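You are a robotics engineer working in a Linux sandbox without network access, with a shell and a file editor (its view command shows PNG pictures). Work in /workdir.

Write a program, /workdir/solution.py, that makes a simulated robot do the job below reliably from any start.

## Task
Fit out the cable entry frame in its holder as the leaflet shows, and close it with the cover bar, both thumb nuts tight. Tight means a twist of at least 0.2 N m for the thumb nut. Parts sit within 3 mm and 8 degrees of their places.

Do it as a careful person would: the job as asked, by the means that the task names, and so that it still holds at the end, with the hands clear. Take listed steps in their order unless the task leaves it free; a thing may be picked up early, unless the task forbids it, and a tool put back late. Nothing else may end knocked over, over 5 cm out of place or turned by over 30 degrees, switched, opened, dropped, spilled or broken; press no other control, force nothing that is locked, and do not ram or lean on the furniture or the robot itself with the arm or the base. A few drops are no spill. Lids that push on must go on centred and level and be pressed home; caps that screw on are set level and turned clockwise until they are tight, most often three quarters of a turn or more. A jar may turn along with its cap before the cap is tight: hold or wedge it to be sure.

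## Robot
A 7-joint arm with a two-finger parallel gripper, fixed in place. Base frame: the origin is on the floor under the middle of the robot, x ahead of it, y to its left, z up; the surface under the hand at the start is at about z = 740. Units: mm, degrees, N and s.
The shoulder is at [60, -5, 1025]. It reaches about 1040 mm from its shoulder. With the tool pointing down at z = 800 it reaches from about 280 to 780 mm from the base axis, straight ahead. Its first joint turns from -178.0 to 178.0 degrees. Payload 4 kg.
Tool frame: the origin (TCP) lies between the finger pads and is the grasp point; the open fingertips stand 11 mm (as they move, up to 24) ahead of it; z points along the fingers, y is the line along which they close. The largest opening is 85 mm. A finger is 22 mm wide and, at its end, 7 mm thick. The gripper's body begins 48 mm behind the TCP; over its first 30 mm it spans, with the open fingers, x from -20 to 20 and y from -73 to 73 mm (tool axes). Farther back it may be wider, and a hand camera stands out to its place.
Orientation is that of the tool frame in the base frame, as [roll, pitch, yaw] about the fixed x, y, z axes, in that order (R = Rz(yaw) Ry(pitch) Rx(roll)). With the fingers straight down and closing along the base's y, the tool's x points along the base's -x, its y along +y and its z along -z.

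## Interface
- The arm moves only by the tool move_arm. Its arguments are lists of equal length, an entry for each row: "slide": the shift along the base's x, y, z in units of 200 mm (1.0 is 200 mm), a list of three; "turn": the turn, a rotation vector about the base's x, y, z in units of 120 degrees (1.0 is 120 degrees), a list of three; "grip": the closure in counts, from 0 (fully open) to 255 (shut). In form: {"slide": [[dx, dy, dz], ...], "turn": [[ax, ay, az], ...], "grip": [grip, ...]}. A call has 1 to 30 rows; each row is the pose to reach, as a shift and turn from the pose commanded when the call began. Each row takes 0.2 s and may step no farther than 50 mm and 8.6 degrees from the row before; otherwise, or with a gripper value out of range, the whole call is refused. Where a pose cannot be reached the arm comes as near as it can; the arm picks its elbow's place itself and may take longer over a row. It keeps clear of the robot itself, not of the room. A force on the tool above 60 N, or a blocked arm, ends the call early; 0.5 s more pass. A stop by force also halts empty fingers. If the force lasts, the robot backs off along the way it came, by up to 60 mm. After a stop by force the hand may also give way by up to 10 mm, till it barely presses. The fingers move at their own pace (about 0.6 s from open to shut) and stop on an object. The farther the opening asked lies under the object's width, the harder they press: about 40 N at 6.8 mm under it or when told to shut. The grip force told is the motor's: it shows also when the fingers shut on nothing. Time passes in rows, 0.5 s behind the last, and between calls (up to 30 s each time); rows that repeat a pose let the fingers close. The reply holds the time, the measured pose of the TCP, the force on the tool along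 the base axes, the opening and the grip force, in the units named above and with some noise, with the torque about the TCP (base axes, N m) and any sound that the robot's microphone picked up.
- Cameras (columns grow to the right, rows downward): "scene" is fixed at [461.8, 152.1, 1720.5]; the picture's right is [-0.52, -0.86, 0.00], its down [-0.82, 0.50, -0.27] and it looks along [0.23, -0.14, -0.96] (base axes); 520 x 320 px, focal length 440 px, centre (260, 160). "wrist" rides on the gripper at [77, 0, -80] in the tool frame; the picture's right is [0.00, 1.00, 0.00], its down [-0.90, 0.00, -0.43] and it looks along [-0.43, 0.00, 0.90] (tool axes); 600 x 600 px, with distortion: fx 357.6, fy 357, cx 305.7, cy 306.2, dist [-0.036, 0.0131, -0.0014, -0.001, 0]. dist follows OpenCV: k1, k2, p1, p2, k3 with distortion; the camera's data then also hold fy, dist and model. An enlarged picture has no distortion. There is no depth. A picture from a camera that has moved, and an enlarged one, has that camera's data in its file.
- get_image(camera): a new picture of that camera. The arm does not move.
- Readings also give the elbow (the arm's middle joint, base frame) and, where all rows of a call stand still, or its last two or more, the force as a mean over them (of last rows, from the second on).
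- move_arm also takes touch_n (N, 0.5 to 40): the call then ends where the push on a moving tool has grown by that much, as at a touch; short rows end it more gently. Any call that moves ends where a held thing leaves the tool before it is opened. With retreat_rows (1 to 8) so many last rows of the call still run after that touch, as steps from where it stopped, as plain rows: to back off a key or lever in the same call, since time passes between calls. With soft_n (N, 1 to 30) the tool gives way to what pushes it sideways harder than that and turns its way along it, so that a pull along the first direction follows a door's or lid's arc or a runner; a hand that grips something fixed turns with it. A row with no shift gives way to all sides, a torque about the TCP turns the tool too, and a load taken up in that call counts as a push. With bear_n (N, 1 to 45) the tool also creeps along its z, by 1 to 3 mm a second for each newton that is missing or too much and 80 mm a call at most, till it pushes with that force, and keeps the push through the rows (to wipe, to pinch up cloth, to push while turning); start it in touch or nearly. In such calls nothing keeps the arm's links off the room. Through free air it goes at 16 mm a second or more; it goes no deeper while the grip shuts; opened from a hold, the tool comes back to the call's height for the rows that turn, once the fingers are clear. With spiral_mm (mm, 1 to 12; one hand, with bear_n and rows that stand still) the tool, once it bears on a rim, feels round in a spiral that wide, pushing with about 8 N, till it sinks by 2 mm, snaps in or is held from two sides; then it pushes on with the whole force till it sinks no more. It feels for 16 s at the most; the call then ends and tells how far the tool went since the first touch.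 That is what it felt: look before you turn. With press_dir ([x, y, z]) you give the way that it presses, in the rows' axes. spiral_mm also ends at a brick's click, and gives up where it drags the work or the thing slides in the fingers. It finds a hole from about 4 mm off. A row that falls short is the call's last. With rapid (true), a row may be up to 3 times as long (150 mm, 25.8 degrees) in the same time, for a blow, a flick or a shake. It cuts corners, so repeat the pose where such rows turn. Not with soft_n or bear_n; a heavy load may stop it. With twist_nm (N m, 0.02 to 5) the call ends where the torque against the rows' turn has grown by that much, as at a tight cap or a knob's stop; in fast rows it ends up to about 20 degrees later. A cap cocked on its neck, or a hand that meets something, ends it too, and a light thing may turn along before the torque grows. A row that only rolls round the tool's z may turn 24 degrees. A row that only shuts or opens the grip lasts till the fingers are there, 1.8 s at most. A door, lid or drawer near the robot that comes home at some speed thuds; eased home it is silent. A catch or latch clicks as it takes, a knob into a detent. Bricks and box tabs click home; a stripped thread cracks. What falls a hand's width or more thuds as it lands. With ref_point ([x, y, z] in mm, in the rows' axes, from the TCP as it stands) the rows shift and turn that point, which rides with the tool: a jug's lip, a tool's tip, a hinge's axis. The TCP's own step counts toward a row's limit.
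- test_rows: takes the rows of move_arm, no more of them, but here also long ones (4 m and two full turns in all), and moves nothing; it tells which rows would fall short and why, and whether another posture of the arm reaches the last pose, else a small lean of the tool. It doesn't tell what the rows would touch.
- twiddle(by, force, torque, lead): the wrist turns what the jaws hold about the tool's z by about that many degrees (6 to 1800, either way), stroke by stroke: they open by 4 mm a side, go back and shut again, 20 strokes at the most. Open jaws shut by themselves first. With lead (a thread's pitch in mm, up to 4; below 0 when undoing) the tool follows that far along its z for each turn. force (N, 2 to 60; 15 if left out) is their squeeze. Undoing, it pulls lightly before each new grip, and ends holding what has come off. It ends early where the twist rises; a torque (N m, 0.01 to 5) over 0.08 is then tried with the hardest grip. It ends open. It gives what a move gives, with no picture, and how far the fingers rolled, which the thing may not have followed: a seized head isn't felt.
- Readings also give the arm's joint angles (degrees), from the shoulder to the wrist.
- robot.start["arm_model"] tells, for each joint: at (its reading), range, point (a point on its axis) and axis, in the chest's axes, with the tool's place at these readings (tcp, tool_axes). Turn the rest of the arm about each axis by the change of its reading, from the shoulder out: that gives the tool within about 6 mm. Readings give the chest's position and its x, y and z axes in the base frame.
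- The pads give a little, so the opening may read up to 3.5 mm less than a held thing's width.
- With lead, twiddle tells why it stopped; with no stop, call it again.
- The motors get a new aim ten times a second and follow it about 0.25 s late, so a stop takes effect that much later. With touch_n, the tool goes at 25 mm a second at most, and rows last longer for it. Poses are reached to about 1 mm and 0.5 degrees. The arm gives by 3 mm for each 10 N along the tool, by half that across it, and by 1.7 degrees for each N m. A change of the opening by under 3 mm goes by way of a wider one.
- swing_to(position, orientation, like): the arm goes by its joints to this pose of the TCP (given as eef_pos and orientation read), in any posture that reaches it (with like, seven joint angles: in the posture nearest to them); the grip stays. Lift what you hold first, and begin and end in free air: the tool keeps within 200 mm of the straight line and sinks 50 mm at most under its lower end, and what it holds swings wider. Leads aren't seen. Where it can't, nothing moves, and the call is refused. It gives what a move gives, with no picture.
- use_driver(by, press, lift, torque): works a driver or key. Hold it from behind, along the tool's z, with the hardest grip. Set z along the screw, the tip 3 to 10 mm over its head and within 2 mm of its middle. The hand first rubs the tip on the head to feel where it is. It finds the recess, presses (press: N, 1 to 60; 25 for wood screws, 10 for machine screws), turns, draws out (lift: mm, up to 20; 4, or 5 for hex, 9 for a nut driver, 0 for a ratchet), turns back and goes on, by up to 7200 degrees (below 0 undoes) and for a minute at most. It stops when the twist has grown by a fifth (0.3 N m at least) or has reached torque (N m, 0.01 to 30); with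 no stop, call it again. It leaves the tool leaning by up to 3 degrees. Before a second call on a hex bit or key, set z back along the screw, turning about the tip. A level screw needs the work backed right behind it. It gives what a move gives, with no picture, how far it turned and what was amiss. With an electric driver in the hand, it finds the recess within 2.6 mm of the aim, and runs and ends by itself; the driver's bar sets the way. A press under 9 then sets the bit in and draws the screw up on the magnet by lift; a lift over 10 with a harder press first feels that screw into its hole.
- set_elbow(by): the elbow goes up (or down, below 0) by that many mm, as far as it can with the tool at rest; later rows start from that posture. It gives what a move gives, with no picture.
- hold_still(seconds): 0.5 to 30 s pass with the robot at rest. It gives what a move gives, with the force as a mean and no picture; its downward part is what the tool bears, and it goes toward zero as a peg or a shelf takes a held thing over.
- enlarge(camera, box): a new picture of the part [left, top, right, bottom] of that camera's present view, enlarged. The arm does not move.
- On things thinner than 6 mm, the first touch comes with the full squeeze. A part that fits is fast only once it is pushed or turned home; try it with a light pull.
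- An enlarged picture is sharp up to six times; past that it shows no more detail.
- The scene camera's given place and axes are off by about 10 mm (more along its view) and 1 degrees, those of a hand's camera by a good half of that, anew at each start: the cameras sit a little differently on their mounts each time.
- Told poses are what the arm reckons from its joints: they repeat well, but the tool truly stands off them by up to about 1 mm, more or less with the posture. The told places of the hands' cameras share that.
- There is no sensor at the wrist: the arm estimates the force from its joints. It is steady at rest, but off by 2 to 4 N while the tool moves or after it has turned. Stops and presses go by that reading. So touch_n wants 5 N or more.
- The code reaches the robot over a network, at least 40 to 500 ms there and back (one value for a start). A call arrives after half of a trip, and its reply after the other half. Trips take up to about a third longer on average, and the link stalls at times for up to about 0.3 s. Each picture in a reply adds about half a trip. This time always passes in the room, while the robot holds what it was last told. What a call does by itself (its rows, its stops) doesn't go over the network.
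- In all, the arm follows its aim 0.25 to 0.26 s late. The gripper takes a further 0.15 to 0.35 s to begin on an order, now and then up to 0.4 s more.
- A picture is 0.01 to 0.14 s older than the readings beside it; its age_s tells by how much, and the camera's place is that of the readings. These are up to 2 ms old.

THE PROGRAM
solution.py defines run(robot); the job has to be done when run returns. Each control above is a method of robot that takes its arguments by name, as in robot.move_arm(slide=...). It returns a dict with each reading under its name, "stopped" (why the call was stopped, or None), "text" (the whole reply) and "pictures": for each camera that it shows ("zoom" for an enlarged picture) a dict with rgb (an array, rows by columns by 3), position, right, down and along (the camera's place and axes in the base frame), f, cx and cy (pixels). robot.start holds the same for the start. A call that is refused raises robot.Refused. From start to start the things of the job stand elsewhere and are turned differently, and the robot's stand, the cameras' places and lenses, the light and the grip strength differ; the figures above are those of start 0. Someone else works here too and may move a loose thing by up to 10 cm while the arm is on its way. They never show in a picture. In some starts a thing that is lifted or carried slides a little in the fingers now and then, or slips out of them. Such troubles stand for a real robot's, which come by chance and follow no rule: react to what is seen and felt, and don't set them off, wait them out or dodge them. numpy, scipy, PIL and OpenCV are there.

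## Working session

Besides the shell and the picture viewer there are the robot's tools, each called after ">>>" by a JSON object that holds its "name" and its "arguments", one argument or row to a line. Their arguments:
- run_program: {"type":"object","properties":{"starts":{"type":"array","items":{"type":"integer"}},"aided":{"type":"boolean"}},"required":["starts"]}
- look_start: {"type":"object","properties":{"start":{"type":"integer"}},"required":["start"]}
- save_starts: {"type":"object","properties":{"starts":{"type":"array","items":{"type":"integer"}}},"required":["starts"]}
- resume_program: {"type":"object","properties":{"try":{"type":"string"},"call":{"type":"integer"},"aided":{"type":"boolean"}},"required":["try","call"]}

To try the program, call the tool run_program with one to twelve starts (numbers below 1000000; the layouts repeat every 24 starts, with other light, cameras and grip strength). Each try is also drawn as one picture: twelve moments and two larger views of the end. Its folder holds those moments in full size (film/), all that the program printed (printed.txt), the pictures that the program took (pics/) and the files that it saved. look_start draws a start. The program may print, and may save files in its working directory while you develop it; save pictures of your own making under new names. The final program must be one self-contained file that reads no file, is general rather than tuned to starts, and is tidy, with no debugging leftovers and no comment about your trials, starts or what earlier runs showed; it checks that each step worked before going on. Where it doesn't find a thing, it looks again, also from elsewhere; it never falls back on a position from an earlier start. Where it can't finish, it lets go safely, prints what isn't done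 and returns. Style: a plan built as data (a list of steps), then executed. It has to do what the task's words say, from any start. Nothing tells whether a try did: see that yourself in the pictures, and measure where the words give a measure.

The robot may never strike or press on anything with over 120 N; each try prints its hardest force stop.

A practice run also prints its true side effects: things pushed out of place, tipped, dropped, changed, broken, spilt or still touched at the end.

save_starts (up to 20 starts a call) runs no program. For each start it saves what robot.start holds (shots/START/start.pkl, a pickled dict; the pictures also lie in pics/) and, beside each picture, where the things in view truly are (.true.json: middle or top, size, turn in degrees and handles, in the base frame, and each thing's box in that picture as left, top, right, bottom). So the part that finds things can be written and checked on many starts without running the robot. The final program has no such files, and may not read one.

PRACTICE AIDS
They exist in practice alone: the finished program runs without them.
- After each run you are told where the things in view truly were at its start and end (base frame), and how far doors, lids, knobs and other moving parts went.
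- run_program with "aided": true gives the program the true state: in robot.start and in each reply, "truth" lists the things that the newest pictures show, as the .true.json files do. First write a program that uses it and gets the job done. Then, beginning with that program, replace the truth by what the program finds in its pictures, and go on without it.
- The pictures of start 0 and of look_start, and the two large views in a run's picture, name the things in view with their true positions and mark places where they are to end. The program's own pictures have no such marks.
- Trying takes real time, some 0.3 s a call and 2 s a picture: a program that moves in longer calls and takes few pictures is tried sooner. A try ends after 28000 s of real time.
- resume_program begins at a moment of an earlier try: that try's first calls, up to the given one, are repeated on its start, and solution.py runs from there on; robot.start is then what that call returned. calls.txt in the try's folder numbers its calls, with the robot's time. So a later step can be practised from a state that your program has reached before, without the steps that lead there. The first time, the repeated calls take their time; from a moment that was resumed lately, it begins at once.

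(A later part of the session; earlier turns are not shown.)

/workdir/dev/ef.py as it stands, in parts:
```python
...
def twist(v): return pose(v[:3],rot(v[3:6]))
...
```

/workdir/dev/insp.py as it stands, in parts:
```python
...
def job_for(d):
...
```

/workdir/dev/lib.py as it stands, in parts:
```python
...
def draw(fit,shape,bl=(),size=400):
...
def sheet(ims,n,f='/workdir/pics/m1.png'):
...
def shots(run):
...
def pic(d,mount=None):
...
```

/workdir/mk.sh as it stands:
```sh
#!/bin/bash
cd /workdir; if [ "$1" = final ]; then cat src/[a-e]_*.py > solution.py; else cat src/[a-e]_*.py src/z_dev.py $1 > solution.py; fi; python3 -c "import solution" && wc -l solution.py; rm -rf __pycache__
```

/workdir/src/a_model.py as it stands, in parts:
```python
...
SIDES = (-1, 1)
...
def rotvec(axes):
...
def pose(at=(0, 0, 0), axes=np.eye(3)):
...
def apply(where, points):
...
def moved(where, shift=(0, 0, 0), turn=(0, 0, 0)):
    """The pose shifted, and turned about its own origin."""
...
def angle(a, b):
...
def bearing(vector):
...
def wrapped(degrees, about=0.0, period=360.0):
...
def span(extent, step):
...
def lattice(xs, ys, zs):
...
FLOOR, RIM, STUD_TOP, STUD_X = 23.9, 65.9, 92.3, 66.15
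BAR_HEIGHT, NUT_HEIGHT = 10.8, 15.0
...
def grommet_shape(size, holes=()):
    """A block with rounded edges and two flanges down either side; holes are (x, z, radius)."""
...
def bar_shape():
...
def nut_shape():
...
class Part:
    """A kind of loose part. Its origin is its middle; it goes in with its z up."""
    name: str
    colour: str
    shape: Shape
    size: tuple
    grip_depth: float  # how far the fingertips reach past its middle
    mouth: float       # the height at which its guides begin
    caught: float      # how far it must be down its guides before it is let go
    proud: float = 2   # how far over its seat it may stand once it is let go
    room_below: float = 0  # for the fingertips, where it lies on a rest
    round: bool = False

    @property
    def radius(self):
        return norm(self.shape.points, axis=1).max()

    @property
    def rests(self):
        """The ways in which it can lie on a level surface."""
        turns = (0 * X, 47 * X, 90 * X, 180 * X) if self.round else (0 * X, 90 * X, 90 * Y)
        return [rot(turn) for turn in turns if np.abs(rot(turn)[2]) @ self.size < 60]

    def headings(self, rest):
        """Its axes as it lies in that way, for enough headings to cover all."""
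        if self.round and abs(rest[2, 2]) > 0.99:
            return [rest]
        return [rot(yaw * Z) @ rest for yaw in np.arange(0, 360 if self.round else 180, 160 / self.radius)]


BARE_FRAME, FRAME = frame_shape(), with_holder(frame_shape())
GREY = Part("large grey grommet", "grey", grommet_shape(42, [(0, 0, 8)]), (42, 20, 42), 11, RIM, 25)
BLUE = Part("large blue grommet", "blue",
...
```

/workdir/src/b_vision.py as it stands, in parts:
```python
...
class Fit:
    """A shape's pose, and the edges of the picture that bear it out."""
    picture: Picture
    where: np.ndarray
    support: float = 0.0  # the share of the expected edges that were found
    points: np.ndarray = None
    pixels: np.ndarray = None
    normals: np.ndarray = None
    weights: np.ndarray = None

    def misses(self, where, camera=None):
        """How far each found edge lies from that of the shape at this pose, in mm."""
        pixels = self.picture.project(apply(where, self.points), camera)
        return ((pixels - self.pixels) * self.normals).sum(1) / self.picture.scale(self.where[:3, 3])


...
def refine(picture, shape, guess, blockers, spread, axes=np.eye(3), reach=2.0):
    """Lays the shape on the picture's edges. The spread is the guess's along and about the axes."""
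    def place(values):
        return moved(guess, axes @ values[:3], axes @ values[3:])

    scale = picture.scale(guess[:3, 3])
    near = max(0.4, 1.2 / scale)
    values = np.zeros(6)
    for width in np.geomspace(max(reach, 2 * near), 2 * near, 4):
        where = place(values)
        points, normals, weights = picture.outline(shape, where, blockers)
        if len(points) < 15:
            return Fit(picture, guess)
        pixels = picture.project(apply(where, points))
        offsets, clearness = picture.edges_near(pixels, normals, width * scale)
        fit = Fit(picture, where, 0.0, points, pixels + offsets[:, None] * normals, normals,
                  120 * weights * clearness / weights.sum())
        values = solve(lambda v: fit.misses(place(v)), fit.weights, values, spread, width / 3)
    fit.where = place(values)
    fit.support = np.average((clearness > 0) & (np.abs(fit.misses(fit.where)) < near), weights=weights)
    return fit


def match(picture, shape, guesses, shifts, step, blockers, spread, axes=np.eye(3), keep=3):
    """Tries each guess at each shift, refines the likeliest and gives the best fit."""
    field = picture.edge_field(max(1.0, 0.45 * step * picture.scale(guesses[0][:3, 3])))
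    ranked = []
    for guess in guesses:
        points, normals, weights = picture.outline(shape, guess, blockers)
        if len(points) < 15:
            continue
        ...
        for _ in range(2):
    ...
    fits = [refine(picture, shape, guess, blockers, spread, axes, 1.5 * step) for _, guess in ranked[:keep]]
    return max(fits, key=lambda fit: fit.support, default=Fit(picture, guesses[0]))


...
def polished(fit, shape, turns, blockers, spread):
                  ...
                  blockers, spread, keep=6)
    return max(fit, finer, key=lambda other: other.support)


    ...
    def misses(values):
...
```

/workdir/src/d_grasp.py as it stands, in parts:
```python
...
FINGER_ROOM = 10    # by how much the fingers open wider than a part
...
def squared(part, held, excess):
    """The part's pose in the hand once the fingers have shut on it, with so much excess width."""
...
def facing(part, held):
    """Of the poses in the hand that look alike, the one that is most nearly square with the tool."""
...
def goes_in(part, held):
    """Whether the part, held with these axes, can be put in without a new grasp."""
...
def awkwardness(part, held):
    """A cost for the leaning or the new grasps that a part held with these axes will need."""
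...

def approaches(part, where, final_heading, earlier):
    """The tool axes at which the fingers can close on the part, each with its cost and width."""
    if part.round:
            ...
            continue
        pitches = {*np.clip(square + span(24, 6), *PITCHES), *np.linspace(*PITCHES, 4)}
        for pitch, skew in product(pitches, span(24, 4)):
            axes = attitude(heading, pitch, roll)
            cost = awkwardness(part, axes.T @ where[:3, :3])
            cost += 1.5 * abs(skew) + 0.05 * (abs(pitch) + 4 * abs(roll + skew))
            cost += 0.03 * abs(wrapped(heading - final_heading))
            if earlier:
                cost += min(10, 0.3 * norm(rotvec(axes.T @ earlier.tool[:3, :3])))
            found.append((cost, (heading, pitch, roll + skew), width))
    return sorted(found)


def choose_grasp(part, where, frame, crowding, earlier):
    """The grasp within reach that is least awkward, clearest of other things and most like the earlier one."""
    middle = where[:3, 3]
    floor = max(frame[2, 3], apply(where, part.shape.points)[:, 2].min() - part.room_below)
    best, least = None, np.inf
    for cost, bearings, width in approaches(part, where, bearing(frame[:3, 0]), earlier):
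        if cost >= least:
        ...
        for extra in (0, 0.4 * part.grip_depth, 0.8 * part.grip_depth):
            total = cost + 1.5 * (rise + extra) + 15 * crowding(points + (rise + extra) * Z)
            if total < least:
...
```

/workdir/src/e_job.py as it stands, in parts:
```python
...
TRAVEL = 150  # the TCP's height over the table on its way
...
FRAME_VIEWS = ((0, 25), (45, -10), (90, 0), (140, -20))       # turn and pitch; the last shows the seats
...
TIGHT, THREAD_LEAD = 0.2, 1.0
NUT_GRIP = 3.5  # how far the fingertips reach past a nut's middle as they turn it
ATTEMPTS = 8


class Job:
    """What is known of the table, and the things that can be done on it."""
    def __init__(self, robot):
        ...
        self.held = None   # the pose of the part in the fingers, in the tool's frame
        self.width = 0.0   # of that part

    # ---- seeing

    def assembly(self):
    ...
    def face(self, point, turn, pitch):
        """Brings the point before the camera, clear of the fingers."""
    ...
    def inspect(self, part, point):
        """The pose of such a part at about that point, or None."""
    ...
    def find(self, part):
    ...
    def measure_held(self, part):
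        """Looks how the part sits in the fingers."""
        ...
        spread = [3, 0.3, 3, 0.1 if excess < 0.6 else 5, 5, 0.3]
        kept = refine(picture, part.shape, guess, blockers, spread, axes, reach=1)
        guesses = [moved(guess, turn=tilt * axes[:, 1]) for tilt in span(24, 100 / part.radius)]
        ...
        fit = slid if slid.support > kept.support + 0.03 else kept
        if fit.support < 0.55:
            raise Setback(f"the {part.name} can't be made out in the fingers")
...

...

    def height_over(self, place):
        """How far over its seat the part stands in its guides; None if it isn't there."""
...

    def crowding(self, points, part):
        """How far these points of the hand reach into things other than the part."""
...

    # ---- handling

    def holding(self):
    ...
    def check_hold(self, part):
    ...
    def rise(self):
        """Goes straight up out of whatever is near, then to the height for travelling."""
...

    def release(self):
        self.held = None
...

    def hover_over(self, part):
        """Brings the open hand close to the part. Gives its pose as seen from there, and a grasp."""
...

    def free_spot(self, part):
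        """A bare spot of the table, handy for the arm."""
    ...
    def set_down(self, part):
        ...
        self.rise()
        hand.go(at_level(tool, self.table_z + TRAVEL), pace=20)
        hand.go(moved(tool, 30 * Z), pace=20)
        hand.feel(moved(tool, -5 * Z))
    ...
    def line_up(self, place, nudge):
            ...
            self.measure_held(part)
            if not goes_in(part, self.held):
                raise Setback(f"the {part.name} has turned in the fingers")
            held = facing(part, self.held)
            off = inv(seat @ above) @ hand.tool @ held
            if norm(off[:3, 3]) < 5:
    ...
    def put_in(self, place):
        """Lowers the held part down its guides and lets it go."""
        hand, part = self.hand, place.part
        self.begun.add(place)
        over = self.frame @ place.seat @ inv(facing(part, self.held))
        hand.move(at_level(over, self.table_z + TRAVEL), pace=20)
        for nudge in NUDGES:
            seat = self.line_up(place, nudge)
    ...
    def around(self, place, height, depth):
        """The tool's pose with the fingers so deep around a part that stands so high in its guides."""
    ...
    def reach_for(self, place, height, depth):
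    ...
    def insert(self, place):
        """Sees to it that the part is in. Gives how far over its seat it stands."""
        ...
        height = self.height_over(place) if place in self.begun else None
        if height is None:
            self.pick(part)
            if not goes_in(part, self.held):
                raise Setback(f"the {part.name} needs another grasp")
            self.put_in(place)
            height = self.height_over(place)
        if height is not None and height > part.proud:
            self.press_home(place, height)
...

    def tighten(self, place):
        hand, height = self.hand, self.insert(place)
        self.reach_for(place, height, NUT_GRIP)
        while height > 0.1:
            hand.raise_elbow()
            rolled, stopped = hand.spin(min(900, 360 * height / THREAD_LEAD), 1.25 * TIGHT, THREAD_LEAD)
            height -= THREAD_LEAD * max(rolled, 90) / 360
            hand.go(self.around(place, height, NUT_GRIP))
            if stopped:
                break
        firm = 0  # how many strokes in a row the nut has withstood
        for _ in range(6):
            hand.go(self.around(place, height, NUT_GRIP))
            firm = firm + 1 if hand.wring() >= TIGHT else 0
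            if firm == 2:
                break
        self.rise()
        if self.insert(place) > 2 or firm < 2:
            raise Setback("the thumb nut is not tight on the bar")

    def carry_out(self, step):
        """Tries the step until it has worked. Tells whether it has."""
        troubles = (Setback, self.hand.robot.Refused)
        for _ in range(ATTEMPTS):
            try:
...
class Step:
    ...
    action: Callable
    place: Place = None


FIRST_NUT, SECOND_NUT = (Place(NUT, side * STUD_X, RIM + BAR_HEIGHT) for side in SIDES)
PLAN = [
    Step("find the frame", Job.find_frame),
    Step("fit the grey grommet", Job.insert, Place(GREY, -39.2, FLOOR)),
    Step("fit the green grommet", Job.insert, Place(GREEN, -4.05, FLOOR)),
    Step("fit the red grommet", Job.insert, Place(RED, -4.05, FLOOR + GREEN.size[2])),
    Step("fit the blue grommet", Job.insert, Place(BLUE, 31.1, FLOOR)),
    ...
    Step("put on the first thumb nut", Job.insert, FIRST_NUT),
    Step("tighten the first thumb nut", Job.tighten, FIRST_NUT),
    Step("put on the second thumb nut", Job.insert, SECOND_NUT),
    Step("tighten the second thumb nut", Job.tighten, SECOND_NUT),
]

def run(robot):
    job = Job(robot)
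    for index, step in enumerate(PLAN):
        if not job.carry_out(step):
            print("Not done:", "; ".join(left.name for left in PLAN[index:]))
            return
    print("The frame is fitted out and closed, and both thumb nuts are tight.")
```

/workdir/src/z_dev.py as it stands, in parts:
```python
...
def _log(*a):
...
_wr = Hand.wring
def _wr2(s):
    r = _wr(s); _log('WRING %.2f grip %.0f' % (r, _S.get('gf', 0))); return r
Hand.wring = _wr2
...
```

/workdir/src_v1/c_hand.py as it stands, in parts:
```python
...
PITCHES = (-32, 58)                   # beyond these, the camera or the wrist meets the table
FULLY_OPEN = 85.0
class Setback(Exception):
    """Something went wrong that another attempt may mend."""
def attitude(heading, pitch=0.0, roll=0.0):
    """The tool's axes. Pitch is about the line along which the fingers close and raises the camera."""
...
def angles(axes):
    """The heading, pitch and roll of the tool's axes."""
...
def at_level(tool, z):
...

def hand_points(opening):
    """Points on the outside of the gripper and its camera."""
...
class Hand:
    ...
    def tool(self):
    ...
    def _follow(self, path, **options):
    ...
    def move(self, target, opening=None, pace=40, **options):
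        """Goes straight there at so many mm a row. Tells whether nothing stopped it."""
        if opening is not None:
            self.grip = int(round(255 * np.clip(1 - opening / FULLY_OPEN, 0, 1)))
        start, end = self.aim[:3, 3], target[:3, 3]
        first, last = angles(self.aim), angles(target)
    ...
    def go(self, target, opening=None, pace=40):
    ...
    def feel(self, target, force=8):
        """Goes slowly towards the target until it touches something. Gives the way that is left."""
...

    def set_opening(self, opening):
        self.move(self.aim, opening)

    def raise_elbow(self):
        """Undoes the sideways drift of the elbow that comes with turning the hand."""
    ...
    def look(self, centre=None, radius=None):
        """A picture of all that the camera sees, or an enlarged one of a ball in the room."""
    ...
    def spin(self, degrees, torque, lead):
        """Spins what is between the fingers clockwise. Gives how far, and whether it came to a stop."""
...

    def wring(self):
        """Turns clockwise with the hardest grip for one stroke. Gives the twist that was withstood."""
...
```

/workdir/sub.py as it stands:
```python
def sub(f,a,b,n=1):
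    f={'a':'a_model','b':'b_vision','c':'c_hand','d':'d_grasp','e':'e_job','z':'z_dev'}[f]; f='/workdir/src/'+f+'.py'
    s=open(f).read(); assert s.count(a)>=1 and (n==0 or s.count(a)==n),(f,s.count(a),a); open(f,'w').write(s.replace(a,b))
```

```bash
cd /workdir && python3 - <<'E'
from sub import sub
def between(f,a,b,new):
    s=open(f).read(); i=s.index(a); j=s.index(b,i) if b else len(s); open(f,'w').write(s[:i]+new+s[j:])
# parts
sub('a','''    caught: float      # how far it must be down its guides before it is let go
    proud: float = 2   # how far over its seat it may stand once it is let go
    room_below: float = 0  # for the fingertips, where it lies on a rest
''','''    caught: float = 10     # how far it must be down its guides before it is let go
    proud: float = 2.5     # how far over its seat it may stand once it is let go
    room_below: float = 0  # for the fingertips, where it lies on a rest
''')
sub('a','''    grip_depth: float  # how far the fingertips reach past its middle
    mouth: float       # the height at which its guides begin
''','''    grip_depth: float      # how far the fingertips reach past its middle
    mouth: float = RIM     # the height at which its guides begin
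''')
between('src/a_model.py','GREY = Part(',None,'''GREY = Part("large grey grommet", "grey", grommet_shape(42, [(0, 0, 8)]), (42, 20, 42), 11)
BLUE = Part("large blue grommet", "blue",
            grommet_shape(42, [(8.5 * i, 8.5 * j, 4) for i, j in product(SIDES, SIDES)]), (42, 20, 42), 11)
GREEN = Part("small green grommet", "green", grommet_shape(21, [(0, 0, 4.5)]), (21, 20, 21), 7)
RED = Part("small red grommet", "red", grommet_shape(21), (21, 20, 21), 7)
BAR = Part("cover bar", "black", bar_shape(), (148, 20, BAR_HEIGHT), 8, STUD_TOP, room_below=7)
NUT = Part("thumb nut", "brass", nut_shape(), (26, 26, NUT_HEIGHT), 5.5, STUD_TOP, caught=5, proud=11, round=True)
''')
# hand
between('src/c_hand.py','    def wring(',None,'''    def wring(self, torque):
        """Turns clockwise with the hardest grip, in short tugs, until two of them have met this twist."""
        opening, met = self.opening, 0
        for turn in (64, *[8] * 12):
            self.set_opening(0)
            self._follow([moved(self.aim, turn=-part * Z) for part in range(8, turn + 1, 8)])
            loaded = self.reading["torque"][2]
            self.set_opening(opening)  # the arm stays at rest, so the reading's offset stays the same
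            met += loaded - self.reading["torque"][2] >= torque
            if met == 2:
                return True
        return False
''')
sub('c','''    def set_opening(self, opening):
        self.move(self.aim, opening)
''','''    def set_opening(self, opening):
        aim, self.grip = self.aim, grip_counts(opening)
        self._follow([aim] * 2)
''')
sub('c','''            self.grip = int(round(255 * np.clip(1 - opening / FULLY_OPEN, 0, 1)))
''','''            self.grip = grip_counts(opening)
''')
sub('c','''        aim, self.grip = self.aim, grip_counts(opening)
        self._follow([aim] * 2)
''','''        self.grip = grip_counts(opening)
        self._follow([self.aim] * 2)
''')
sub('c','''def hand_points(''','''def grip_counts(opening):
    return int(round(255 * np.clip(1 - opening / FULLY_OPEN, 0, 1)))


def hand_points(''')
# grasps
sub('d','def approaches(part, where, final_heading, earlier):','def approaches(part, where, dislike):')
sub('d','''            cost += 0.03 * abs(wrapped(heading - final_heading))
            if earlier:
                cost += min(10, 0.3 * norm(rotvec(axes.T @ earlier.tool[:3, :3])))
''','')
sub('d','''        pitches = {*np.clip(square + span(24, 6), *PITCHES), *np.linspace(*PITCHES, 4)}
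        for pitch, skew in product(pitches, span(24, 4)):
            axes = attitude(heading, pitch, roll)
            cost = awkwardness(part, axes.T @ where[:3, :3])
            cost += 1.5 * abs(skew) + 0.05 * (abs(pitch) + 4 * abs(roll + skew))
            found.append((cost, (heading, pitch, roll + skew), width))
''','''        for pitch in {*np.clip(square + span(24, 6), *PITCHES), *np.linspace(*PITCHES, 4)}:
            axes = attitude(heading, pitch, roll)
            cost = awkwardness(part, axes.T @ where[:3, :3]) + dislike(axes) + 0.05 * abs(pitch)
            found += [(cost + 1.5 * abs(skew) + 0.2 * abs(roll + skew), (heading, pitch, roll + skew), width)
                      for skew in span(24, 4)]
''')
sub('d','''def choose_grasp(part, where, frame, crowding, earlier):
    """The grasp within reach that is least awkward, clearest of other things and most like the earlier one."""''','''def choose_grasp(part, where, table_z, crowding, dislike):
    """The grasp within reach that is least awkward and keeps the hand clearest of other things."""''')
sub('d','max(frame[2, 3], ','max(table_z, ')
sub('d','approaches(part, where, bearing(frame[:3, 0]), earlier)','approaches(part, where, dislike)')
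sub('d','15 * crowding(points + (rise + extra) * Z)','15 * crowding(points + (rise + extra) * Z, part)')
# job
sub('e','''        self.width = 0.0   # of that part
''','''        self.width = 0.0   # of that part
        self.grasp = None  # the one that the hand is about to take
        self.failed_grasps = []
''')
between('src/e_job.py','        kept = refine(picture','        if fit.support < 0.55','''        fit = refine(picture, part.shape, guess, blockers, spread, axes, reach=1)
        slides = lattice(span(10, 0.5), [0], span(10, 0.5)) @ axes.T
        for tilts in ([0], span(24, 100 / part.radius)):  # it may have slid, or turned as well
            guesses = [moved(guess, turn=tilt * axes[:, 1]) for tilt in tilts]
            other = match(picture, part.shape, guesses, slides, 1, blockers, spread, axes, keep=5)
            if other.support > fit.support + 0.03:
                fit = other
''')
between('src/e_job.py','    def height_over(','    def crowding(','''    def height_in_guides(self, place, where):
        """How far over its seat a part at this pose stands; None if it isn't in its guides."""
        off = inv(self.frame @ place.seat) @ where
        square = off[2, 2] if place.part.round else np.abs(off.diagonal()).min()
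        inside = norm(off[:2, 3]) < 4 and -4 < off[2, 3] < place.part.mouth - place.foot - 2
        return off[2, 3] if inside and square > np.cos(np.radians(8)) else None

    def height_over(self, place):
        """Looks how far over its seat the part stands; None if it isn't there."""
        part, seat = place.part, self.frame @ place.seat
        shifts = lattice(span(2, 1), span(2, 1), np.arange(-1, part.mouth - place.foot - 2))
        for view in (FRAME_VIEWS[-1], FRAME_VIEWS[0]):
            self.face(seat[:3, 3], *view)
            picture = self.hand.look(seat[:3, 3], part.radius + 25)
            blockers = [picture.gripper] + self.assembly()
            fit = match(picture, part.shape, [seat], shifts, 1, blockers, [1, 1, 3, 2, 2, 1])
            likeness, height = self.likeness(part, fit, blockers), self.height_in_guides(place, fit.where)
            if likeness < 0.1 or (likeness > 0.7 and height is not None):
                break
        return height if likeness > 0.55 else None

''')
sub('e','''    # ---- handling
''','''    def dislike(self, axes):
        """A cost for grasping with these axes: for turning the hand, and for repeating what has failed."""
        cost = 0.03 * abs(wrapped(angles(axes)[0] - bearing(self.frame[:3, 0])))
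        if self.grasp:
            cost += min(10, 0.3 * norm(rotvec(axes.T @ self.grasp.tool[:3, :3])))
        return cost + sum(20 * (axes[:, 1] @ failed.tool[:3, 1] * axes[:, 2] @ failed.tool[:3, 2]) ** 4
                          for failed in self.failed_grasps)

    # ---- handling
''')
sub('e','(axes[:, 1] @ failed.tool[:3, 1] * axes[:, 2] @ failed.tool[:3, 2]) ** 4','(axes.T @ failed.tool[:3, :3]).diagonal()[1:].prod() ** 4')
between('src/e_job.py','    def hover_over(','    def free_spot(','''    def hover_over(self, part, where):
        """Chooses a grasp and brings the open hand close. Gives the part's pose as seen from there."""
        hand, self.grasp = self.hand, None
        for _ in range(5):
            self.grasp = choose_grasp(part, where, self.table_z, self.crowding, self.dislike)
            hover = self.grasp.tool @ pose(-60 * Z)
            off = inv(hover) @ hand.tool
            if norm(off[:3, 3]) < 15 and norm(rotvec(off[:3, :3])) < 20:
                return where
            self.rise()
            hand.go(at_level(hover, self.table_z + TRAVEL), self.grasp.width + 30)
            hand.go(hover, pace=20)
            where = self.inspect(part, where[:3, 3])
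            if where is None:
                break
        raise Setback(f"the {part.name} is no longer where it was")

    def pick(self, part, where):
        where = self.hover_over(part, where)
        hand, grasp = self.hand, self.grasp
        self.failed_grasps.append(grasp)
        hand.go(grasp.tool @ pose(-45 * Z), grasp.width + FINGER_ROOM)
        if hand.feel(grasp.tool, force=10) > 4:
            raise Setback(f"the fingers met something on their way to the {part.name}")
        hand.set_opening(0)
        self.held, self.width = squared(part, inv(hand.tool) @ where, hand.opening - grasp.width), grasp.width
        self.check_hold(part)
        self.failed_grasps.clear()
        self.rise()
        self.measure_held(part)

''')
sub('e','''        if height is None:
            self.pick(part)
            if not goes_in(part, self.held):
                raise Setback(f"the {part.name} needs another grasp")
            self.put_in(place)
            height = self.height_over(place)
''','''        if height is None:
            where = self.find(part)
            if self.height_in_guides(place, where) is None:  # pulling it out would lift the frame
                self.pick(part, where)
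                self.put_in(place)
            height = self.height_over(place)
''')
sub('e','''        self.begun.add(place)
        over =''','''        if not goes_in(part, self.held):
            raise Setback(f"the {part.name} needs another grasp")
        self.begun.add(place)
        over =''')
between('src/e_job.py','    def tighten(','    def carry_out(','''    def tighten(self, place):
        hand, height = self.hand, self.insert(place)
        self.reach_for(place, height, NUT_GRIP)
        stopped = False
        while height > (1.2 if stopped else 0.3):
            hand.raise_elbow()
            rolled, stopped = hand.spin(min(900, 360 * height / THREAD_LEAD), 1.25 * TIGHT, THREAD_LEAD)
            height -= THREAD_LEAD * max(rolled, 90) / 360
            hand.go(self.around(place, height, NUT_GRIP))
        for _ in range(3):
            tight = hand.wring(TIGHT)
            hand.go(self.around(place, height, NUT_GRIP))
            if tight:
                break
        self.rise()
        if self.insert(place) > 2 or not tight:
            raise Setback("the thumb nut is not tight on the bar")

''')
sub('e','for _ in range(ATTEMPTS):','for _ in range(step.attempts):')
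sub('e','ATTEMPTS = 8\n','')
sub('e','''    place: Place = None
''','''    place: Place = None
    attempts: int = 12
    needed: bool = True  # by the steps that follow
''')
sub('e','Job.tighten, FIRST_NUT)','Job.tighten, FIRST_NUT, attempts=3, needed=False)')
sub('e','Job.tighten, SECOND_NUT)','Job.tighten, SECOND_NUT, attempts=3, needed=False)')
sub('e','Job.find_frame)','Job.find_frame, attempts=3)')
between('src/e_job.py','def run(',None,'''def run(robot):
    job, undone = Job(robot), []
    for step in PLAN:
        if any(earlier.needed for earlier in undone) or not job.carry_out(step):
            undone.append(step)
    if undone:
        print("Not done:", "; ".join(step.name for step in undone))
    else:
        print("The frame is fitted out and closed, and both thumb nuts are tight.")
''')
sub('z','''def _wr2(s):
    r = _wr(s); _log(''','''def _wr2(s, *a):
    r = _wr(s, *a); _log(''')
open('sub.py','a').write('''
def between(f,a,b,new):
    f='/workdir/src/'+{'a':'a_model','b':'b_vision','c':'c_hand','d':'d_grasp','e':'e_job','z':'z_dev'}[f]+'.py'
    s=open(f).read(); i=s.index(a); j=s.index(b,i) if b else len(s); open(f,'w').write(s[:i]+new+s[j:])
''')
E
./mk.sh dev/drops.py
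cat > dev/seat.py <<'E'
__name__='x'
exec(open('/workdir/dev/insp.py').read())
for run in sys.argv[1:]:
    S=shots(run);o=[];o2=[]
    for l in open(f'/workdir/runs/{run}/log.txt'):
        m=re.match(r'FIT f\d+ p(\d+) (height_over|held) (\w+) sup \S+ lik (\S+)',l)
        if not m: continue
        d=S[int(m[1])];j=job_for(d);pl=PLAN[d['state']['step']].place;j.face=lambda*a:None
        if m[2]=='held':
            h0=j.held
            try:
                j.measure_held(pl.part);w=j.pic.tool@j.held;x=min(d['truth'][pl.part.name],key=lambda x:norm(w[:3,3]-x['centre']))
                o2.append('%s:%.1f/%.0f'%(m[1],norm(w[:3,3]-x['centre']),wrapped(angle(w[:3,2],Z),0,180).__abs__()-abs(wrapped(x['tilt'],0,180))))
            except Setback as e:o2.append(m[1]+':FAIL')
            continue
        L=[];j.likeness=lambda *a:(L.append(Job.likeness(j,*a)),L[-1])[1]
        h=j.height_over(pl);o.append('%s %s>%.2f %s|'%(m[3],m[4],L[0],h if h is None else round(h,1)))
    print(run,*o);print('   held',*o2)
E
python3 dev/seat.py 019_start14 019_start13 016_start2 016_start8; python3 mont.py /tmp/m.png 3 400 runs/019_start16/f026* runs/019_start16/f027* $(python3 -c "
exec(open('/workdir/dev/lib.py').read());print(shots('019_start16')[30]['file'])")
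```

```text
1438 solution.py
019_start14 grey 0.27>0.28 None| grey 0.23>0.27 None| grey 0.93>0.96 1.1| green 0.99>0.99 0.4| red 0.00>0.00 None| red 0.00>0.00 None| red 0.94>0.95 0.7| blue 0.63>0.99 1.0| blue 0.62>0.97 1.0| blue 0.02>0.34 None| blue 0.02>0.33 None| blue 0.34>0.34 None| blue 0.32>0.34 None| blue 0.29>0.00 None| blue 0.31>0.32 None|
   held 10:0.5/0 15:0.4/-1 20:0.7/0 21:0.6/0 22:0.7/0 28:1.0/0 29:0.2/0 30:0.8/0 36:1.3/0 41:0.4/-0 46:1.2/0 47:0.9/0 48:1.2/0 57:0.2/0 58:0.3/0 59:1.0/3 61:0.8/-3 63:0.3/-3 65:0.6/0 67:0.4/-0 74:0.4/1 75:0.5/0 76:1.0/0
019_start13 grey 0.99>0.99 1.4| green 0.91>0.87 0.9| red 0.92>0.92 1.3| blue 0.93>0.92 1.1| black 0.94>0.94 -0.2| brass 0.00>0.00 None| brass 0.00>0.00 None| brass 1.00>1.00 6.2| brass 0.99>1.00 6.2| brass 1.00>1.00 0.7| brass 1.00>1.00 6.2| brass 1.00>1.00 6.2| brass 1.00>1.00 0.5|
   held 14:0.9/-0 15:0.5/-1 16:0.8/-1 22:0.5/0 23:0.6/0 24:1.0/0 30:0.7/1 31:0.9/0 32:1.0/0 38:1.3/-0 39:0.6/0 40:0.7/0 49:0.5/3 50:0.9/-3 51:0.9/-3 57:1.0/-1 62:0.9/0 67:1.2/1 68:1.0/0 69:1.3/0 71:1.1/0 78:1.1/-0 82:1.1/0 83:1.2/0 84:1.0/0 86:1.3/0
016_start2 grey 0.92>0.94 1.3| green 0.94>0.96 1.0| red 0.98>0.99 0.9| blue 0.95>0.97 0.8| black 0.96>0.96 -0.2| brass 1.00>1.00 6.4| brass 1.00>0.00 None| brass 1.00>0.00 None| brass 1.00>1.00 6.8| brass 1.00>0.00 None| brass 1.00>0.00 None| brass 1.00>0.00 None|
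   held
016_start8 grey 0.90>0.90 1.7| green 0.98>0.98 1.0| red 0.98>0.99 1.3| blue 0.95>0.99 1.8| black 0.91>0.91 -0.1| brass 1.00>1.00 6.5| brass 0.99>0.00 None| brass 0.99>0.00 None| brass 1.00>1.00 6.9| brass 1.00>0.00 None| brass 1.00>0.00 None|
   held
```

View /tmp/m.png

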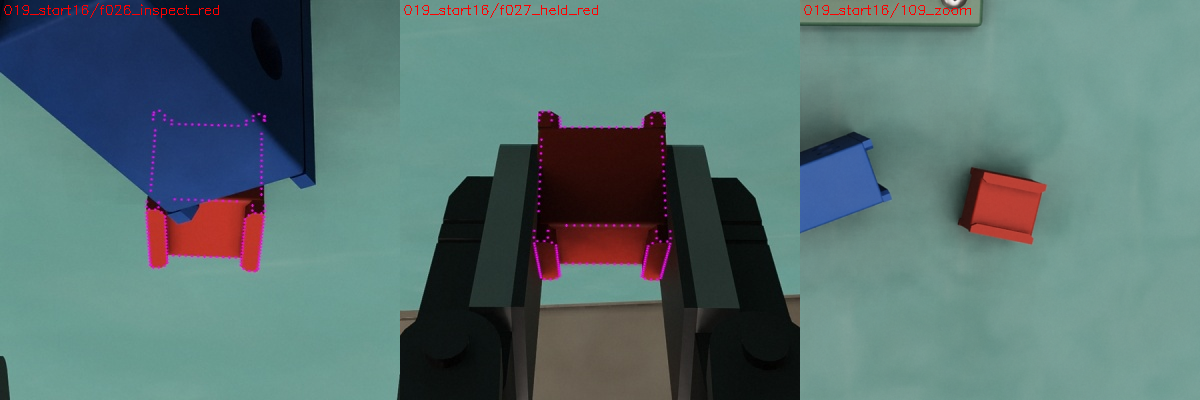

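```bash
cd /workdir && cat > dev/held.py <<'E'
__name__='x'
exec(open('/workdir/dev/insp.py').read())
ims=[]
for spec in sys.argv[1:]:
    run,n=spec.split(':');d=shots(run)[int(n)];j=job_for(d);part=PLAN[d['state']['step']].place.part;p=j.pic
    g=p.tool@squared(part,j.held,0);axes=p.tool[:3,:3];bl=[p.gripper]+j.assembly()
    print(spec,d['truth'][part.name],'guess tilt',angle(g[:3,2],Z))
    fs=[]
    for t in span(4.5,1.5):
        f=match(p,part.shape,[moved(g,turn=t*axes[:,1])],lattice(span(10,.5),[0],span(10,.5))@axes.T,1,bl,[3,.3,3,.1,5,.3],axes,keep=5)
        f0=match(p,part.shape,[moved(g,turn=t*axes[:,1])],lattice(span(10,.5),[0],span(10,.5))@axes.T,1,bl,[3,.3,3,.1,.01,.3],axes,keep=5)
        r=lambda f:np.average(np.minimum(np.abs(f.misses(f.where)),.4),weights=f.weights)
        print('  ',t,'free %.2f %.3f tilt %.1f'%(f.support,r(f),angle(f.where[:3,2],Z)),f.where[:3,3],'fixed %.2f %.3f tilt %.1f'%(f0.support,r(f0),angle(f0.where[:3,2],Z)),f0.where[:3,3]);fs.append(f0)
    ims.append(draw(min(fs,key=lambda f:abs(wrapped(angle(f.where[:3,2],Z),0,180))),part.shape,bl,800))
sheet(ims,2)
E
python3 dev/held.py 019_start14:59 019_start13:49
```

```text
019_start14:59 [{'name': 'large blue grommet', 'centre': [690.0, 19.0, 828.0], 'size': [42.0, 20.0, 42.0], 'yaw': -90.0, 'tilt': 0, 'foot_top_z': [807.0, 849.0]}] guess tilt 0.25369346936868403
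   -4.5 free 0.96 0.045 tilt 0.3 [689.88  18.63 828.56] fixed 0.81 0.175 tilt 4.2 [690.07  18.21 831.73]
   -3.0 free 0.96 0.044 tilt 0.3 [689.89  18.63 828.56] fixed 0.87 0.130 tilt 2.7 [689.9   18.75 828.47]
   -1.5 free 0.96 0.045 tilt 0.3 [689.89  18.63 828.57] fixed 0.89 0.092 tilt 1.2 [689.89  18.71 828.51]
   0.0 free 0.96 0.044 tilt 0.3 [689.89  18.64 828.57] fixed 0.96 0.045 tilt 0.3 [689.89  18.64 828.58]
   1.5 free 0.96 0.045 tilt 0.3 [689.89  18.63 828.56] fixed 0.92 0.090 tilt 1.8 [689.88  18.64 828.62]
   3.0 free 0.96 0.044 tilt 0.3 [689.88  18.64 828.58] fixed 0.91 0.135 tilt 3.3 [689.88  18.4  828.73]
   4.5 free 0.93 0.132 tilt 3.5 [689.88  18.39 828.75] fixed 0.87 0.150 tilt 4.8 [689.88  18.66 828.9 ]
019_start13:49 [{'name': 'cover bar', 'centre': [735.0, 263.0, 864.0], 'size': [148.0, 20.0, 11.0], 'yaw': -85.0, 'tilt': 1, 'foot_top_z': [858.0, 869.0]}] guess tilt 4.378773769692241
   -4.5 free 0.71 0.199 tilt 4.6 [735.11 262.89 866.03] fixed 0.71 0.158 tilt 5.9 [735.09 262.85 865.38]
   -3.0 free 0.90 0.123 tilt 4.3 [735.01 262.67 864.39] fixed 0.76 0.206 tilt 5.0 [734.86 262.81 861.75]
   -1.5 free 0.91 0.122 tilt 4.3 [735.01 262.66 864.4 ] fixed 0.78 0.200 tilt 4.4 [734.96 262.76 863.3 ]
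   0.0 free 0.91 0.122 tilt 4.3 [735.01 262.66 864.4 ] fixed 0.91 0.130 tilt 4.4 [735.01 262.69 864.59]
   1.5 free 0.91 0.122 tilt 4.4 [735.01 262.67 864.42] fixed 0.80 0.173 tilt 4.8 [735.01 262.81 863.19]
   3.0 free 0.81 0.144 tilt 4.6 [735.01 262.72 863.3 ] fixed 0.66 0.214 tilt 5.6 [735.08 263.1  861.93]
   4.5 free 0.87 0.133 tilt 4.4 [735.01 262.74 864.49] fixed 0.60 0.198 tilt 6.7 [735.24 263.49 860.59]
```

View /workdir/pics/m1.png

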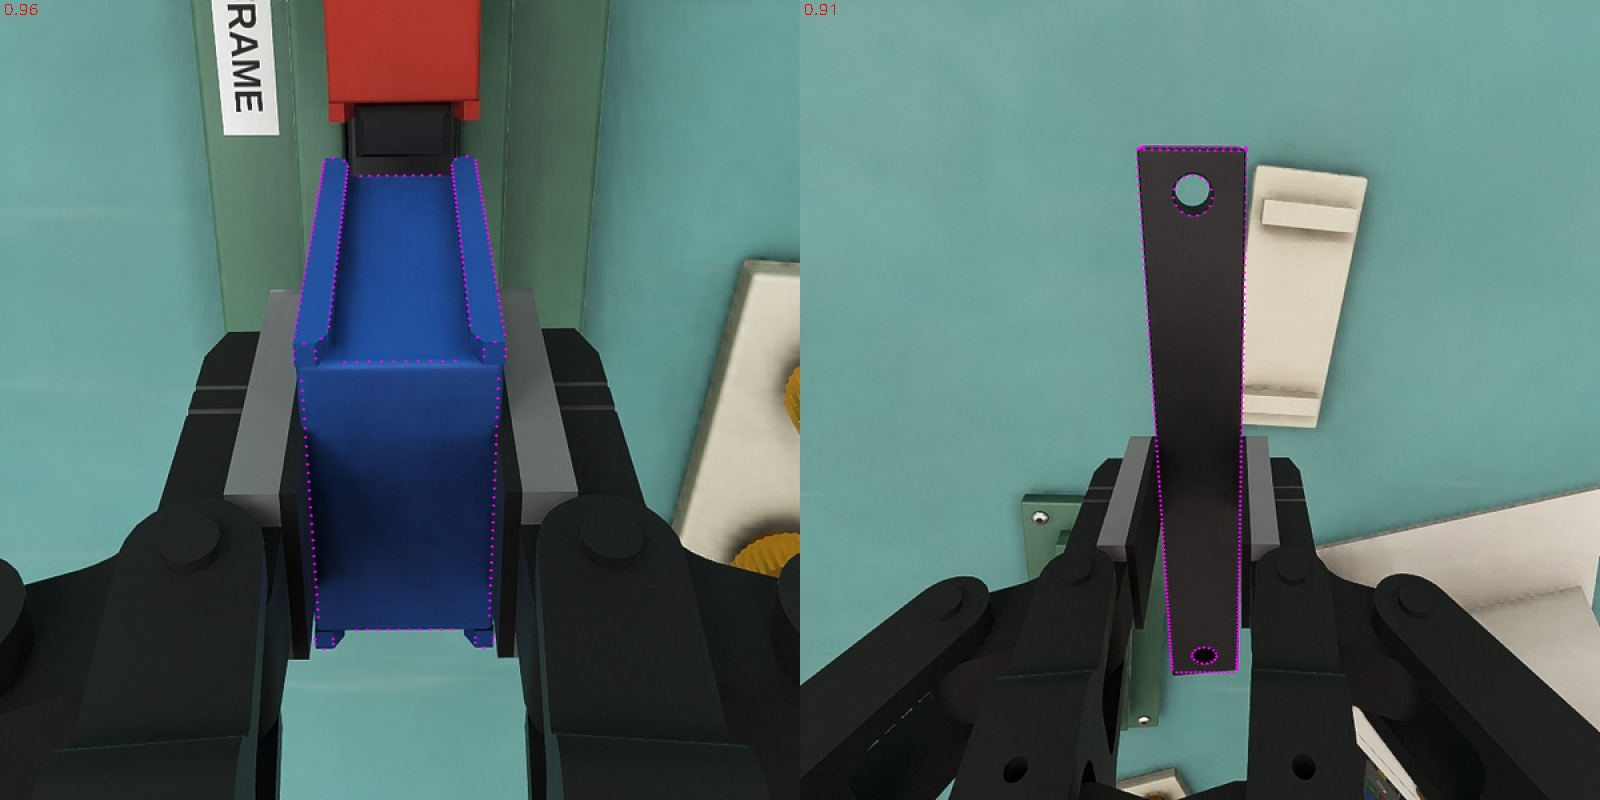

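```bash
cd /workdir && python3 - <<'E'
from sub import *
sub('b','''    support: float = 0.0  # the share of the expected edges that were found
''','''    support: float = 0.0  # the share of the expected edges that were found
    score: float = 0.0    # the same, with less for edges that lie a little off
''')
sub('b','''    fit.support = np.average((clearness > 0) & (np.abs(fit.misses(fit.where)) < near), weights=weights)
''','''    closeness = (clearness > 0) * (1 - np.abs(fit.misses(fit.where)) / near).clip(min=0)
    fit.support = np.average(closeness > 0, weights=weights)
    fit.score = (fit.support + np.average(closeness, weights=weights)) / 2
''')
sub('b','key=lambda fit: fit.support','key=lambda fit: fit.score')
sub('b','key=lambda other: other.support','key=lambda other: other.score')
sub('e','other.support > fit.support + 0.03','other.score > fit.score + 0.03')
sub('e','''        return cost + sum(20 * (axes.T @ failed.tool[:3, :3]).diagonal()[1:].prod() ** 4
                          for failed in self.failed_grasps)
''','''        for failed in self.failed_grasps:
            _, across, along = (axes.T @ failed.tool[:3, :3]).diagonal()
            cost += (16 + 4 * across) * (across * along) ** 4
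        return cost
''')
sub('e','''                break
        raise Setback(f"the {part.name} is no longer where it was")
''','''                break
        self.failed_grasps.append(self.grasp)
        raise Setback(f"the {part.name} is no longer where it was")
''')
E
python3 dev/seat.py 019_start14 019_start15 019_start16 | grep held; ./mk.sh dev/drops.py
```

```text
1444 solution.py
Traceback (most recent call last):
  File "/workdir/dev/seat.py", line 12, in <module>
    j.measure_held(pl.part);w=j.pic.tool@j.held;x=min(d['truth'][pl.part.name],key=lambda x:norm(w[:3,3]-x['centre']))
    ~~~~~~~~~~~~~~^^^^^^^^^
  File "<string>", line 1019, in measure_held
  File "<string>", line 466, in refine
  File "<string>", line 442, in solve
  File "<string>", line 466, in <lambda>
  File "<string>", line 434, in misses
  File "<string>", line 41, in apply
ValueError: matmul: Input operand 1 has a mismatch in its core dimension 0, with gufunc signature (n?,k),(k,m?)->(n?,m?) (size 3 is different from 2)
```

```bash
cd /workdir && python3 - <<'E'
from sub import *
sub('b','''        fit = Fit(picture, where, 0.0, points, pixels + offsets[:, None] * normals, normals,
                  120 * weights * clearness / weights.sum())
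''','''        fit = Fit(picture, where, points=points, pixels=pixels + offsets[:, None] * normals,
                  normals=normals, weights=120 * weights * clearness / weights.sum())
''')
E
python3 dev/seat.py 019_start14 019_start15 019_start16 | grep held; ./mk.sh dev/drops.py
```

```text
   held 10:0.5/0 15:0.4/-1 20:0.7/0 21:0.6/0 22:0.7/0 28:1.0/0 29:0.2/0 30:0.8/0 36:1.3/0 41:0.4/-0 46:1.2/0 47:0.9/0 48:1.2/0 57:0.2/0 58:0.3/0 59:0.7/0 61:0.7/0 63:0.3/0 65:0.6/0 67:0.4/-0 74:0.4/1 75:0.5/0 76:1.0/0
   held 14:1.4/0 15:0.7/0 16:1.2/0 22:0.8/0 27:0.7/-0 32:0.9/1 33:0.7/0 34:0.8/0 40:0.7/0 41:0.4/-1 42:0.3/0 48:FAIL 49:0.3/-1 50:0.4/0 56:1.4/2 57:1.9/-2 58:1.7/-2 67:0.5/-1 68:0.5/-1 69:0.5/-1 71:0.5/1 81:0.7/-2 85:0.7/-0 89:1.1/0 90:0.8/0 91:0.8/0 93:0.7/0
   held 11:0.7/0 12:0.5/-0 13:0.3/-0 19:0.7/0 20:0.7/0 21:1.1/0 27:1.2/0 32:0.7/-0 37:1.1/0 38:1.1/0 39:1.0/0 45:0.9/0 46:1.0/0 47:0.7/0 56:1.0/-0 57:0.9/0 58:0.4/0 73:1.0/-0 74:1.4/-2 75:1.2/-2 77:1.3/-0 88:1.0/-1 93:1.5/-1 94:0.8/-1 95:0.8/-1 97:0.7/0
1444 solution.py
```

```bash
cd /workdir && grep -B5 -A4 'p48 ' runs/019_start15/log.txt | cut -c1-170; python3 dev/held.py 019_start15:48 019_start15:57
```

```text
  #153 move  t 332.4 [646.0, -140.1, 777.1] [-84.1   0.5   0. ] F [ 0.  -0.4  0.8] Tz -0.07 w 20.0 j3/7 -12 102
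  #154 move  t 334.5 [645.9, -140.2, 801.9] [-84.1   0.5   0.1] F [-0.7 -1.4 -1.6] Tz 0.08 w 32.1 j3/7 -12 102
  #155 move  t 335.6 [645.9, -140.2, 801.9] [-84.1   0.5   0.1] F [-0.6 -1.2 -1.5] Tz 0.11 w 20.0 j3/7 -12 102
DROP [645.9, -140.2, 801.9]
  #156 move  t 337.5 [645.3, -140.0, 890.2] [-84.1   0.5   0.1] F [-0.9 -0.3 -0.7] Tz 0.08 w 20.0 j3/7 -13 103
FIT f039 p48 held blue sup 0.64 lik 0.64 [ 645.5 -140.3  859.8] held [-0.6  0.1 30.4] [  0.  -10.1  -0.4] [([645.0, -140.0, 849.0], -84.0, 0)]
  #158 move  t 341.0 [690.1, 13.6, 889.8] [-90.3  10.3   0.3] F [ 0.2 -0.2  0.2] Tz 0.21 w 20.0 j3/7 -16 89
FIT f040 p49 held blue sup 0.92 lik 0.92 [690.3  20.2 850.2] held [-0.6 -0.1 40.1] [ 0.1 -0.7 -0.2] [([690.0, 20.0, 850.0], -90.0, 10)]
  #160 move 10 t 344.2 [689.7, 18.9, 872.4] [-90.3   0.7   0.2] F [-1.3 -0.9 -1.8] Tz -0.01 w 20.0 j3/7 -11 83
FIT f041 p50 held blue sup 0.93 lik 0.93 [689.8  18.7 832.2] held [-0.7 -0.1 40.2] [ 0.1 -0.7 -0.1] [([690.0, 19.0, 832.0], -90.0, 0)]
019_start15:48 [{'name': 'large blue grommet', 'centre': [645.0, -140.0, 849.0], 'size': [42.0, 20.0, 42.0], 'yaw': -84.0, 'tilt': 0, 'foot_top_z': [828.0, 870.0]}] guess tilt 0.4256741521410307
   -4.5 free 0.52 0.172 tilt 0.2 [ 645.32 -140.49  862.69] fixed 0.54 0.187 tilt 4.1 [ 645.37 -140.2   865.49]
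   -3.0 free 0.53 0.163 tilt 0.3 [ 645.3  -140.49  862.65] fixed 0.53 0.183 tilt 2.6 [ 645.34 -140.26  864.32]
   -1.5 free 0.53 0.163 tilt 1.1 [ 645.29 -140.5   861.92] fixed 0.53 0.165 tilt 1.1 [ 645.32 -140.43  863.97]
   0.0 free 0.53 0.162 tilt 0.5 [ 645.29 -140.48  862.54] fixed 0.55 0.167 tilt 0.4 [ 645.32 -140.56  862.36]
   1.5 free 0.54 0.177 tilt 3.1 [ 645.3  -140.75  864.12] fixed 0.55 0.176 tilt 1.9 [ 645.31 -140.71  865.66]
   3.0 free 0.54 0.195 tilt 6.8 [ 645.27 -141.3   868.53] fixed 0.47 0.207 tilt 3.4 [ 645.25 -140.96  870.35]
   4.5 free 0.55 0.193 tilt 6.2 [ 645.26 -141.21  866.67] fixed 0.54 0.190 tilt 4.9 [ 645.28 -141.26  868.16]
019_start15:57 [{'name': 'cover bar', 'centre': [690.0, 50.0, 872.0], 'size': [148.0, 20.0, 11.0], 'yaw': -90.0, 'tilt': 2, 'foot_top_z': [866.0, 879.0]}] guess tilt 3.229193127685794
   -4.5 free 0.81 0.158 tilt 3.2 [690.36  49.98 873.56] fixed 0.62 0.220 tilt 5.6 [690.45  49.76 868.55]
   -3.0 free 0.83 0.149 tilt 3.2 [690.34  50.   873.66] fixed 0.71 0.230 tilt 4.5 [690.72  49.79 870.35]
   -1.5 free 0.83 0.151 tilt 3.2 [690.34  49.99 873.67] fixed 0.84 0.168 tilt 3.6 [690.67  49.72 871.88]
   0.0 free 0.84 0.145 tilt 3.2 [690.32  50.01 873.74] fixed 0.84 0.154 tilt 3.2 [690.35  49.98 873.6 ]
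   1.5 free 0.80 0.172 tilt 3.4 [690.01  50.55 875.34] fixed 0.78 0.174 tilt 3.5 [689.97  50.62 875.59]
   3.0 free 0.83 0.152 tilt 3.6 [690.01  49.48 875.22] fixed 0.76 0.221 tilt 4.3 [689.92  51.76 878.11]
   4.5 free 0.78 0.205 tilt 4.6 [689.93  51.91 878.74] fixed 0.71 0.197 tilt 5.4 [689.93  49.96 878.62]
```

View /workdir/pics/m1.png

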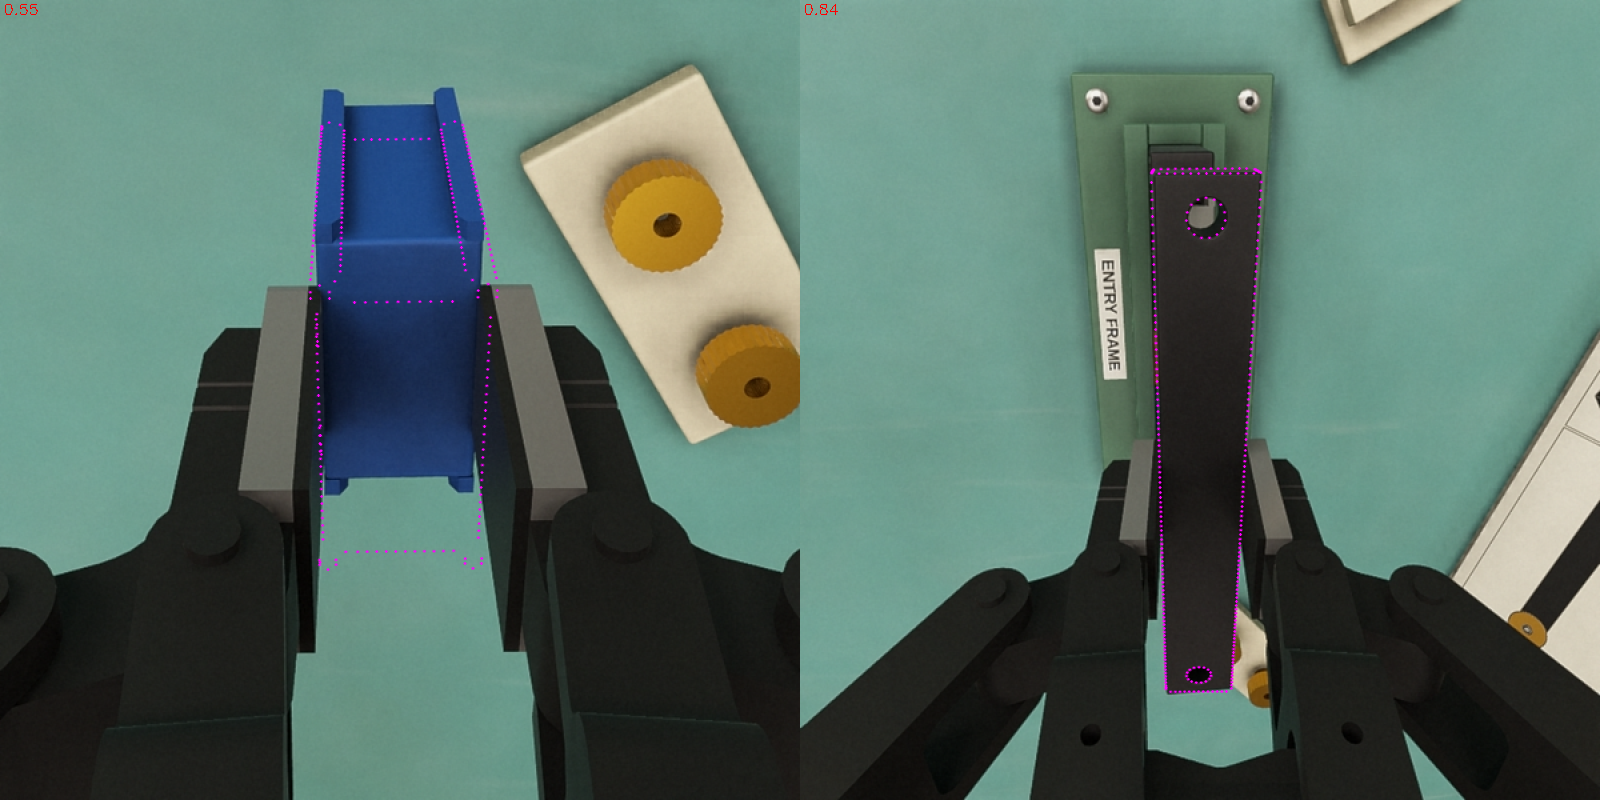

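```bash
cd /workdir && python3 - <<'E'
from sub import *
sub('e','lattice(span(10, 0.5), [0], span(10, 0.5)) @ axes.T','lattice(span(12, 0.75), [0], span(21, 0.75) + 9) @ axes.T')
sub('e','''    def release(self):''','''    def carry(self, part, tool):
        """Takes the held part to over that pose of the tool, high enough to pass the studs."""
        hand = self.hand
        hang = hand.aim[2, 3] - apply(hand.aim @ self.held, part.shape.points)[:, 2].min()
        level = self.table_z + max(TRAVEL, STUD_TOP + 12 + hang)
        if hand.aim[2, 3] < level - 5:
            hand.move(at_level(hand.aim, level), pace=20)
        arrived = hand.move(at_level(tool, level), pace=20)
        self.check_hold(part)
        if not arrived:
            raise Setback(f"the arm was stopped on its way with the {part.name}")

    def release(self):''')
sub('e','''        hand.go(at_level(tool, self.table_z + TRAVEL), pace=20)
        hand.go(moved(tool, 30 * Z), pace=20)''','''        self.carry(part, tool)
        hand.go(moved(tool, 45 * Z), pace=20)''')
sub('e','''        over = self.frame @ place.seat @ inv(facing(part, self.held))
        hand.move(at_level(over, self.table_z + TRAVEL), pace=20)
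''','''        self.carry(part, self.frame @ place.seat @ inv(facing(part, self.held)))
''')
E
sed -i 's/c = min(m, _D\[.left.\] + 2)/c = min(m, _D["left"] + 2)/' dev/drops.py; ./mk.sh dev/drops.py
```

```text
1455 solution.py
```

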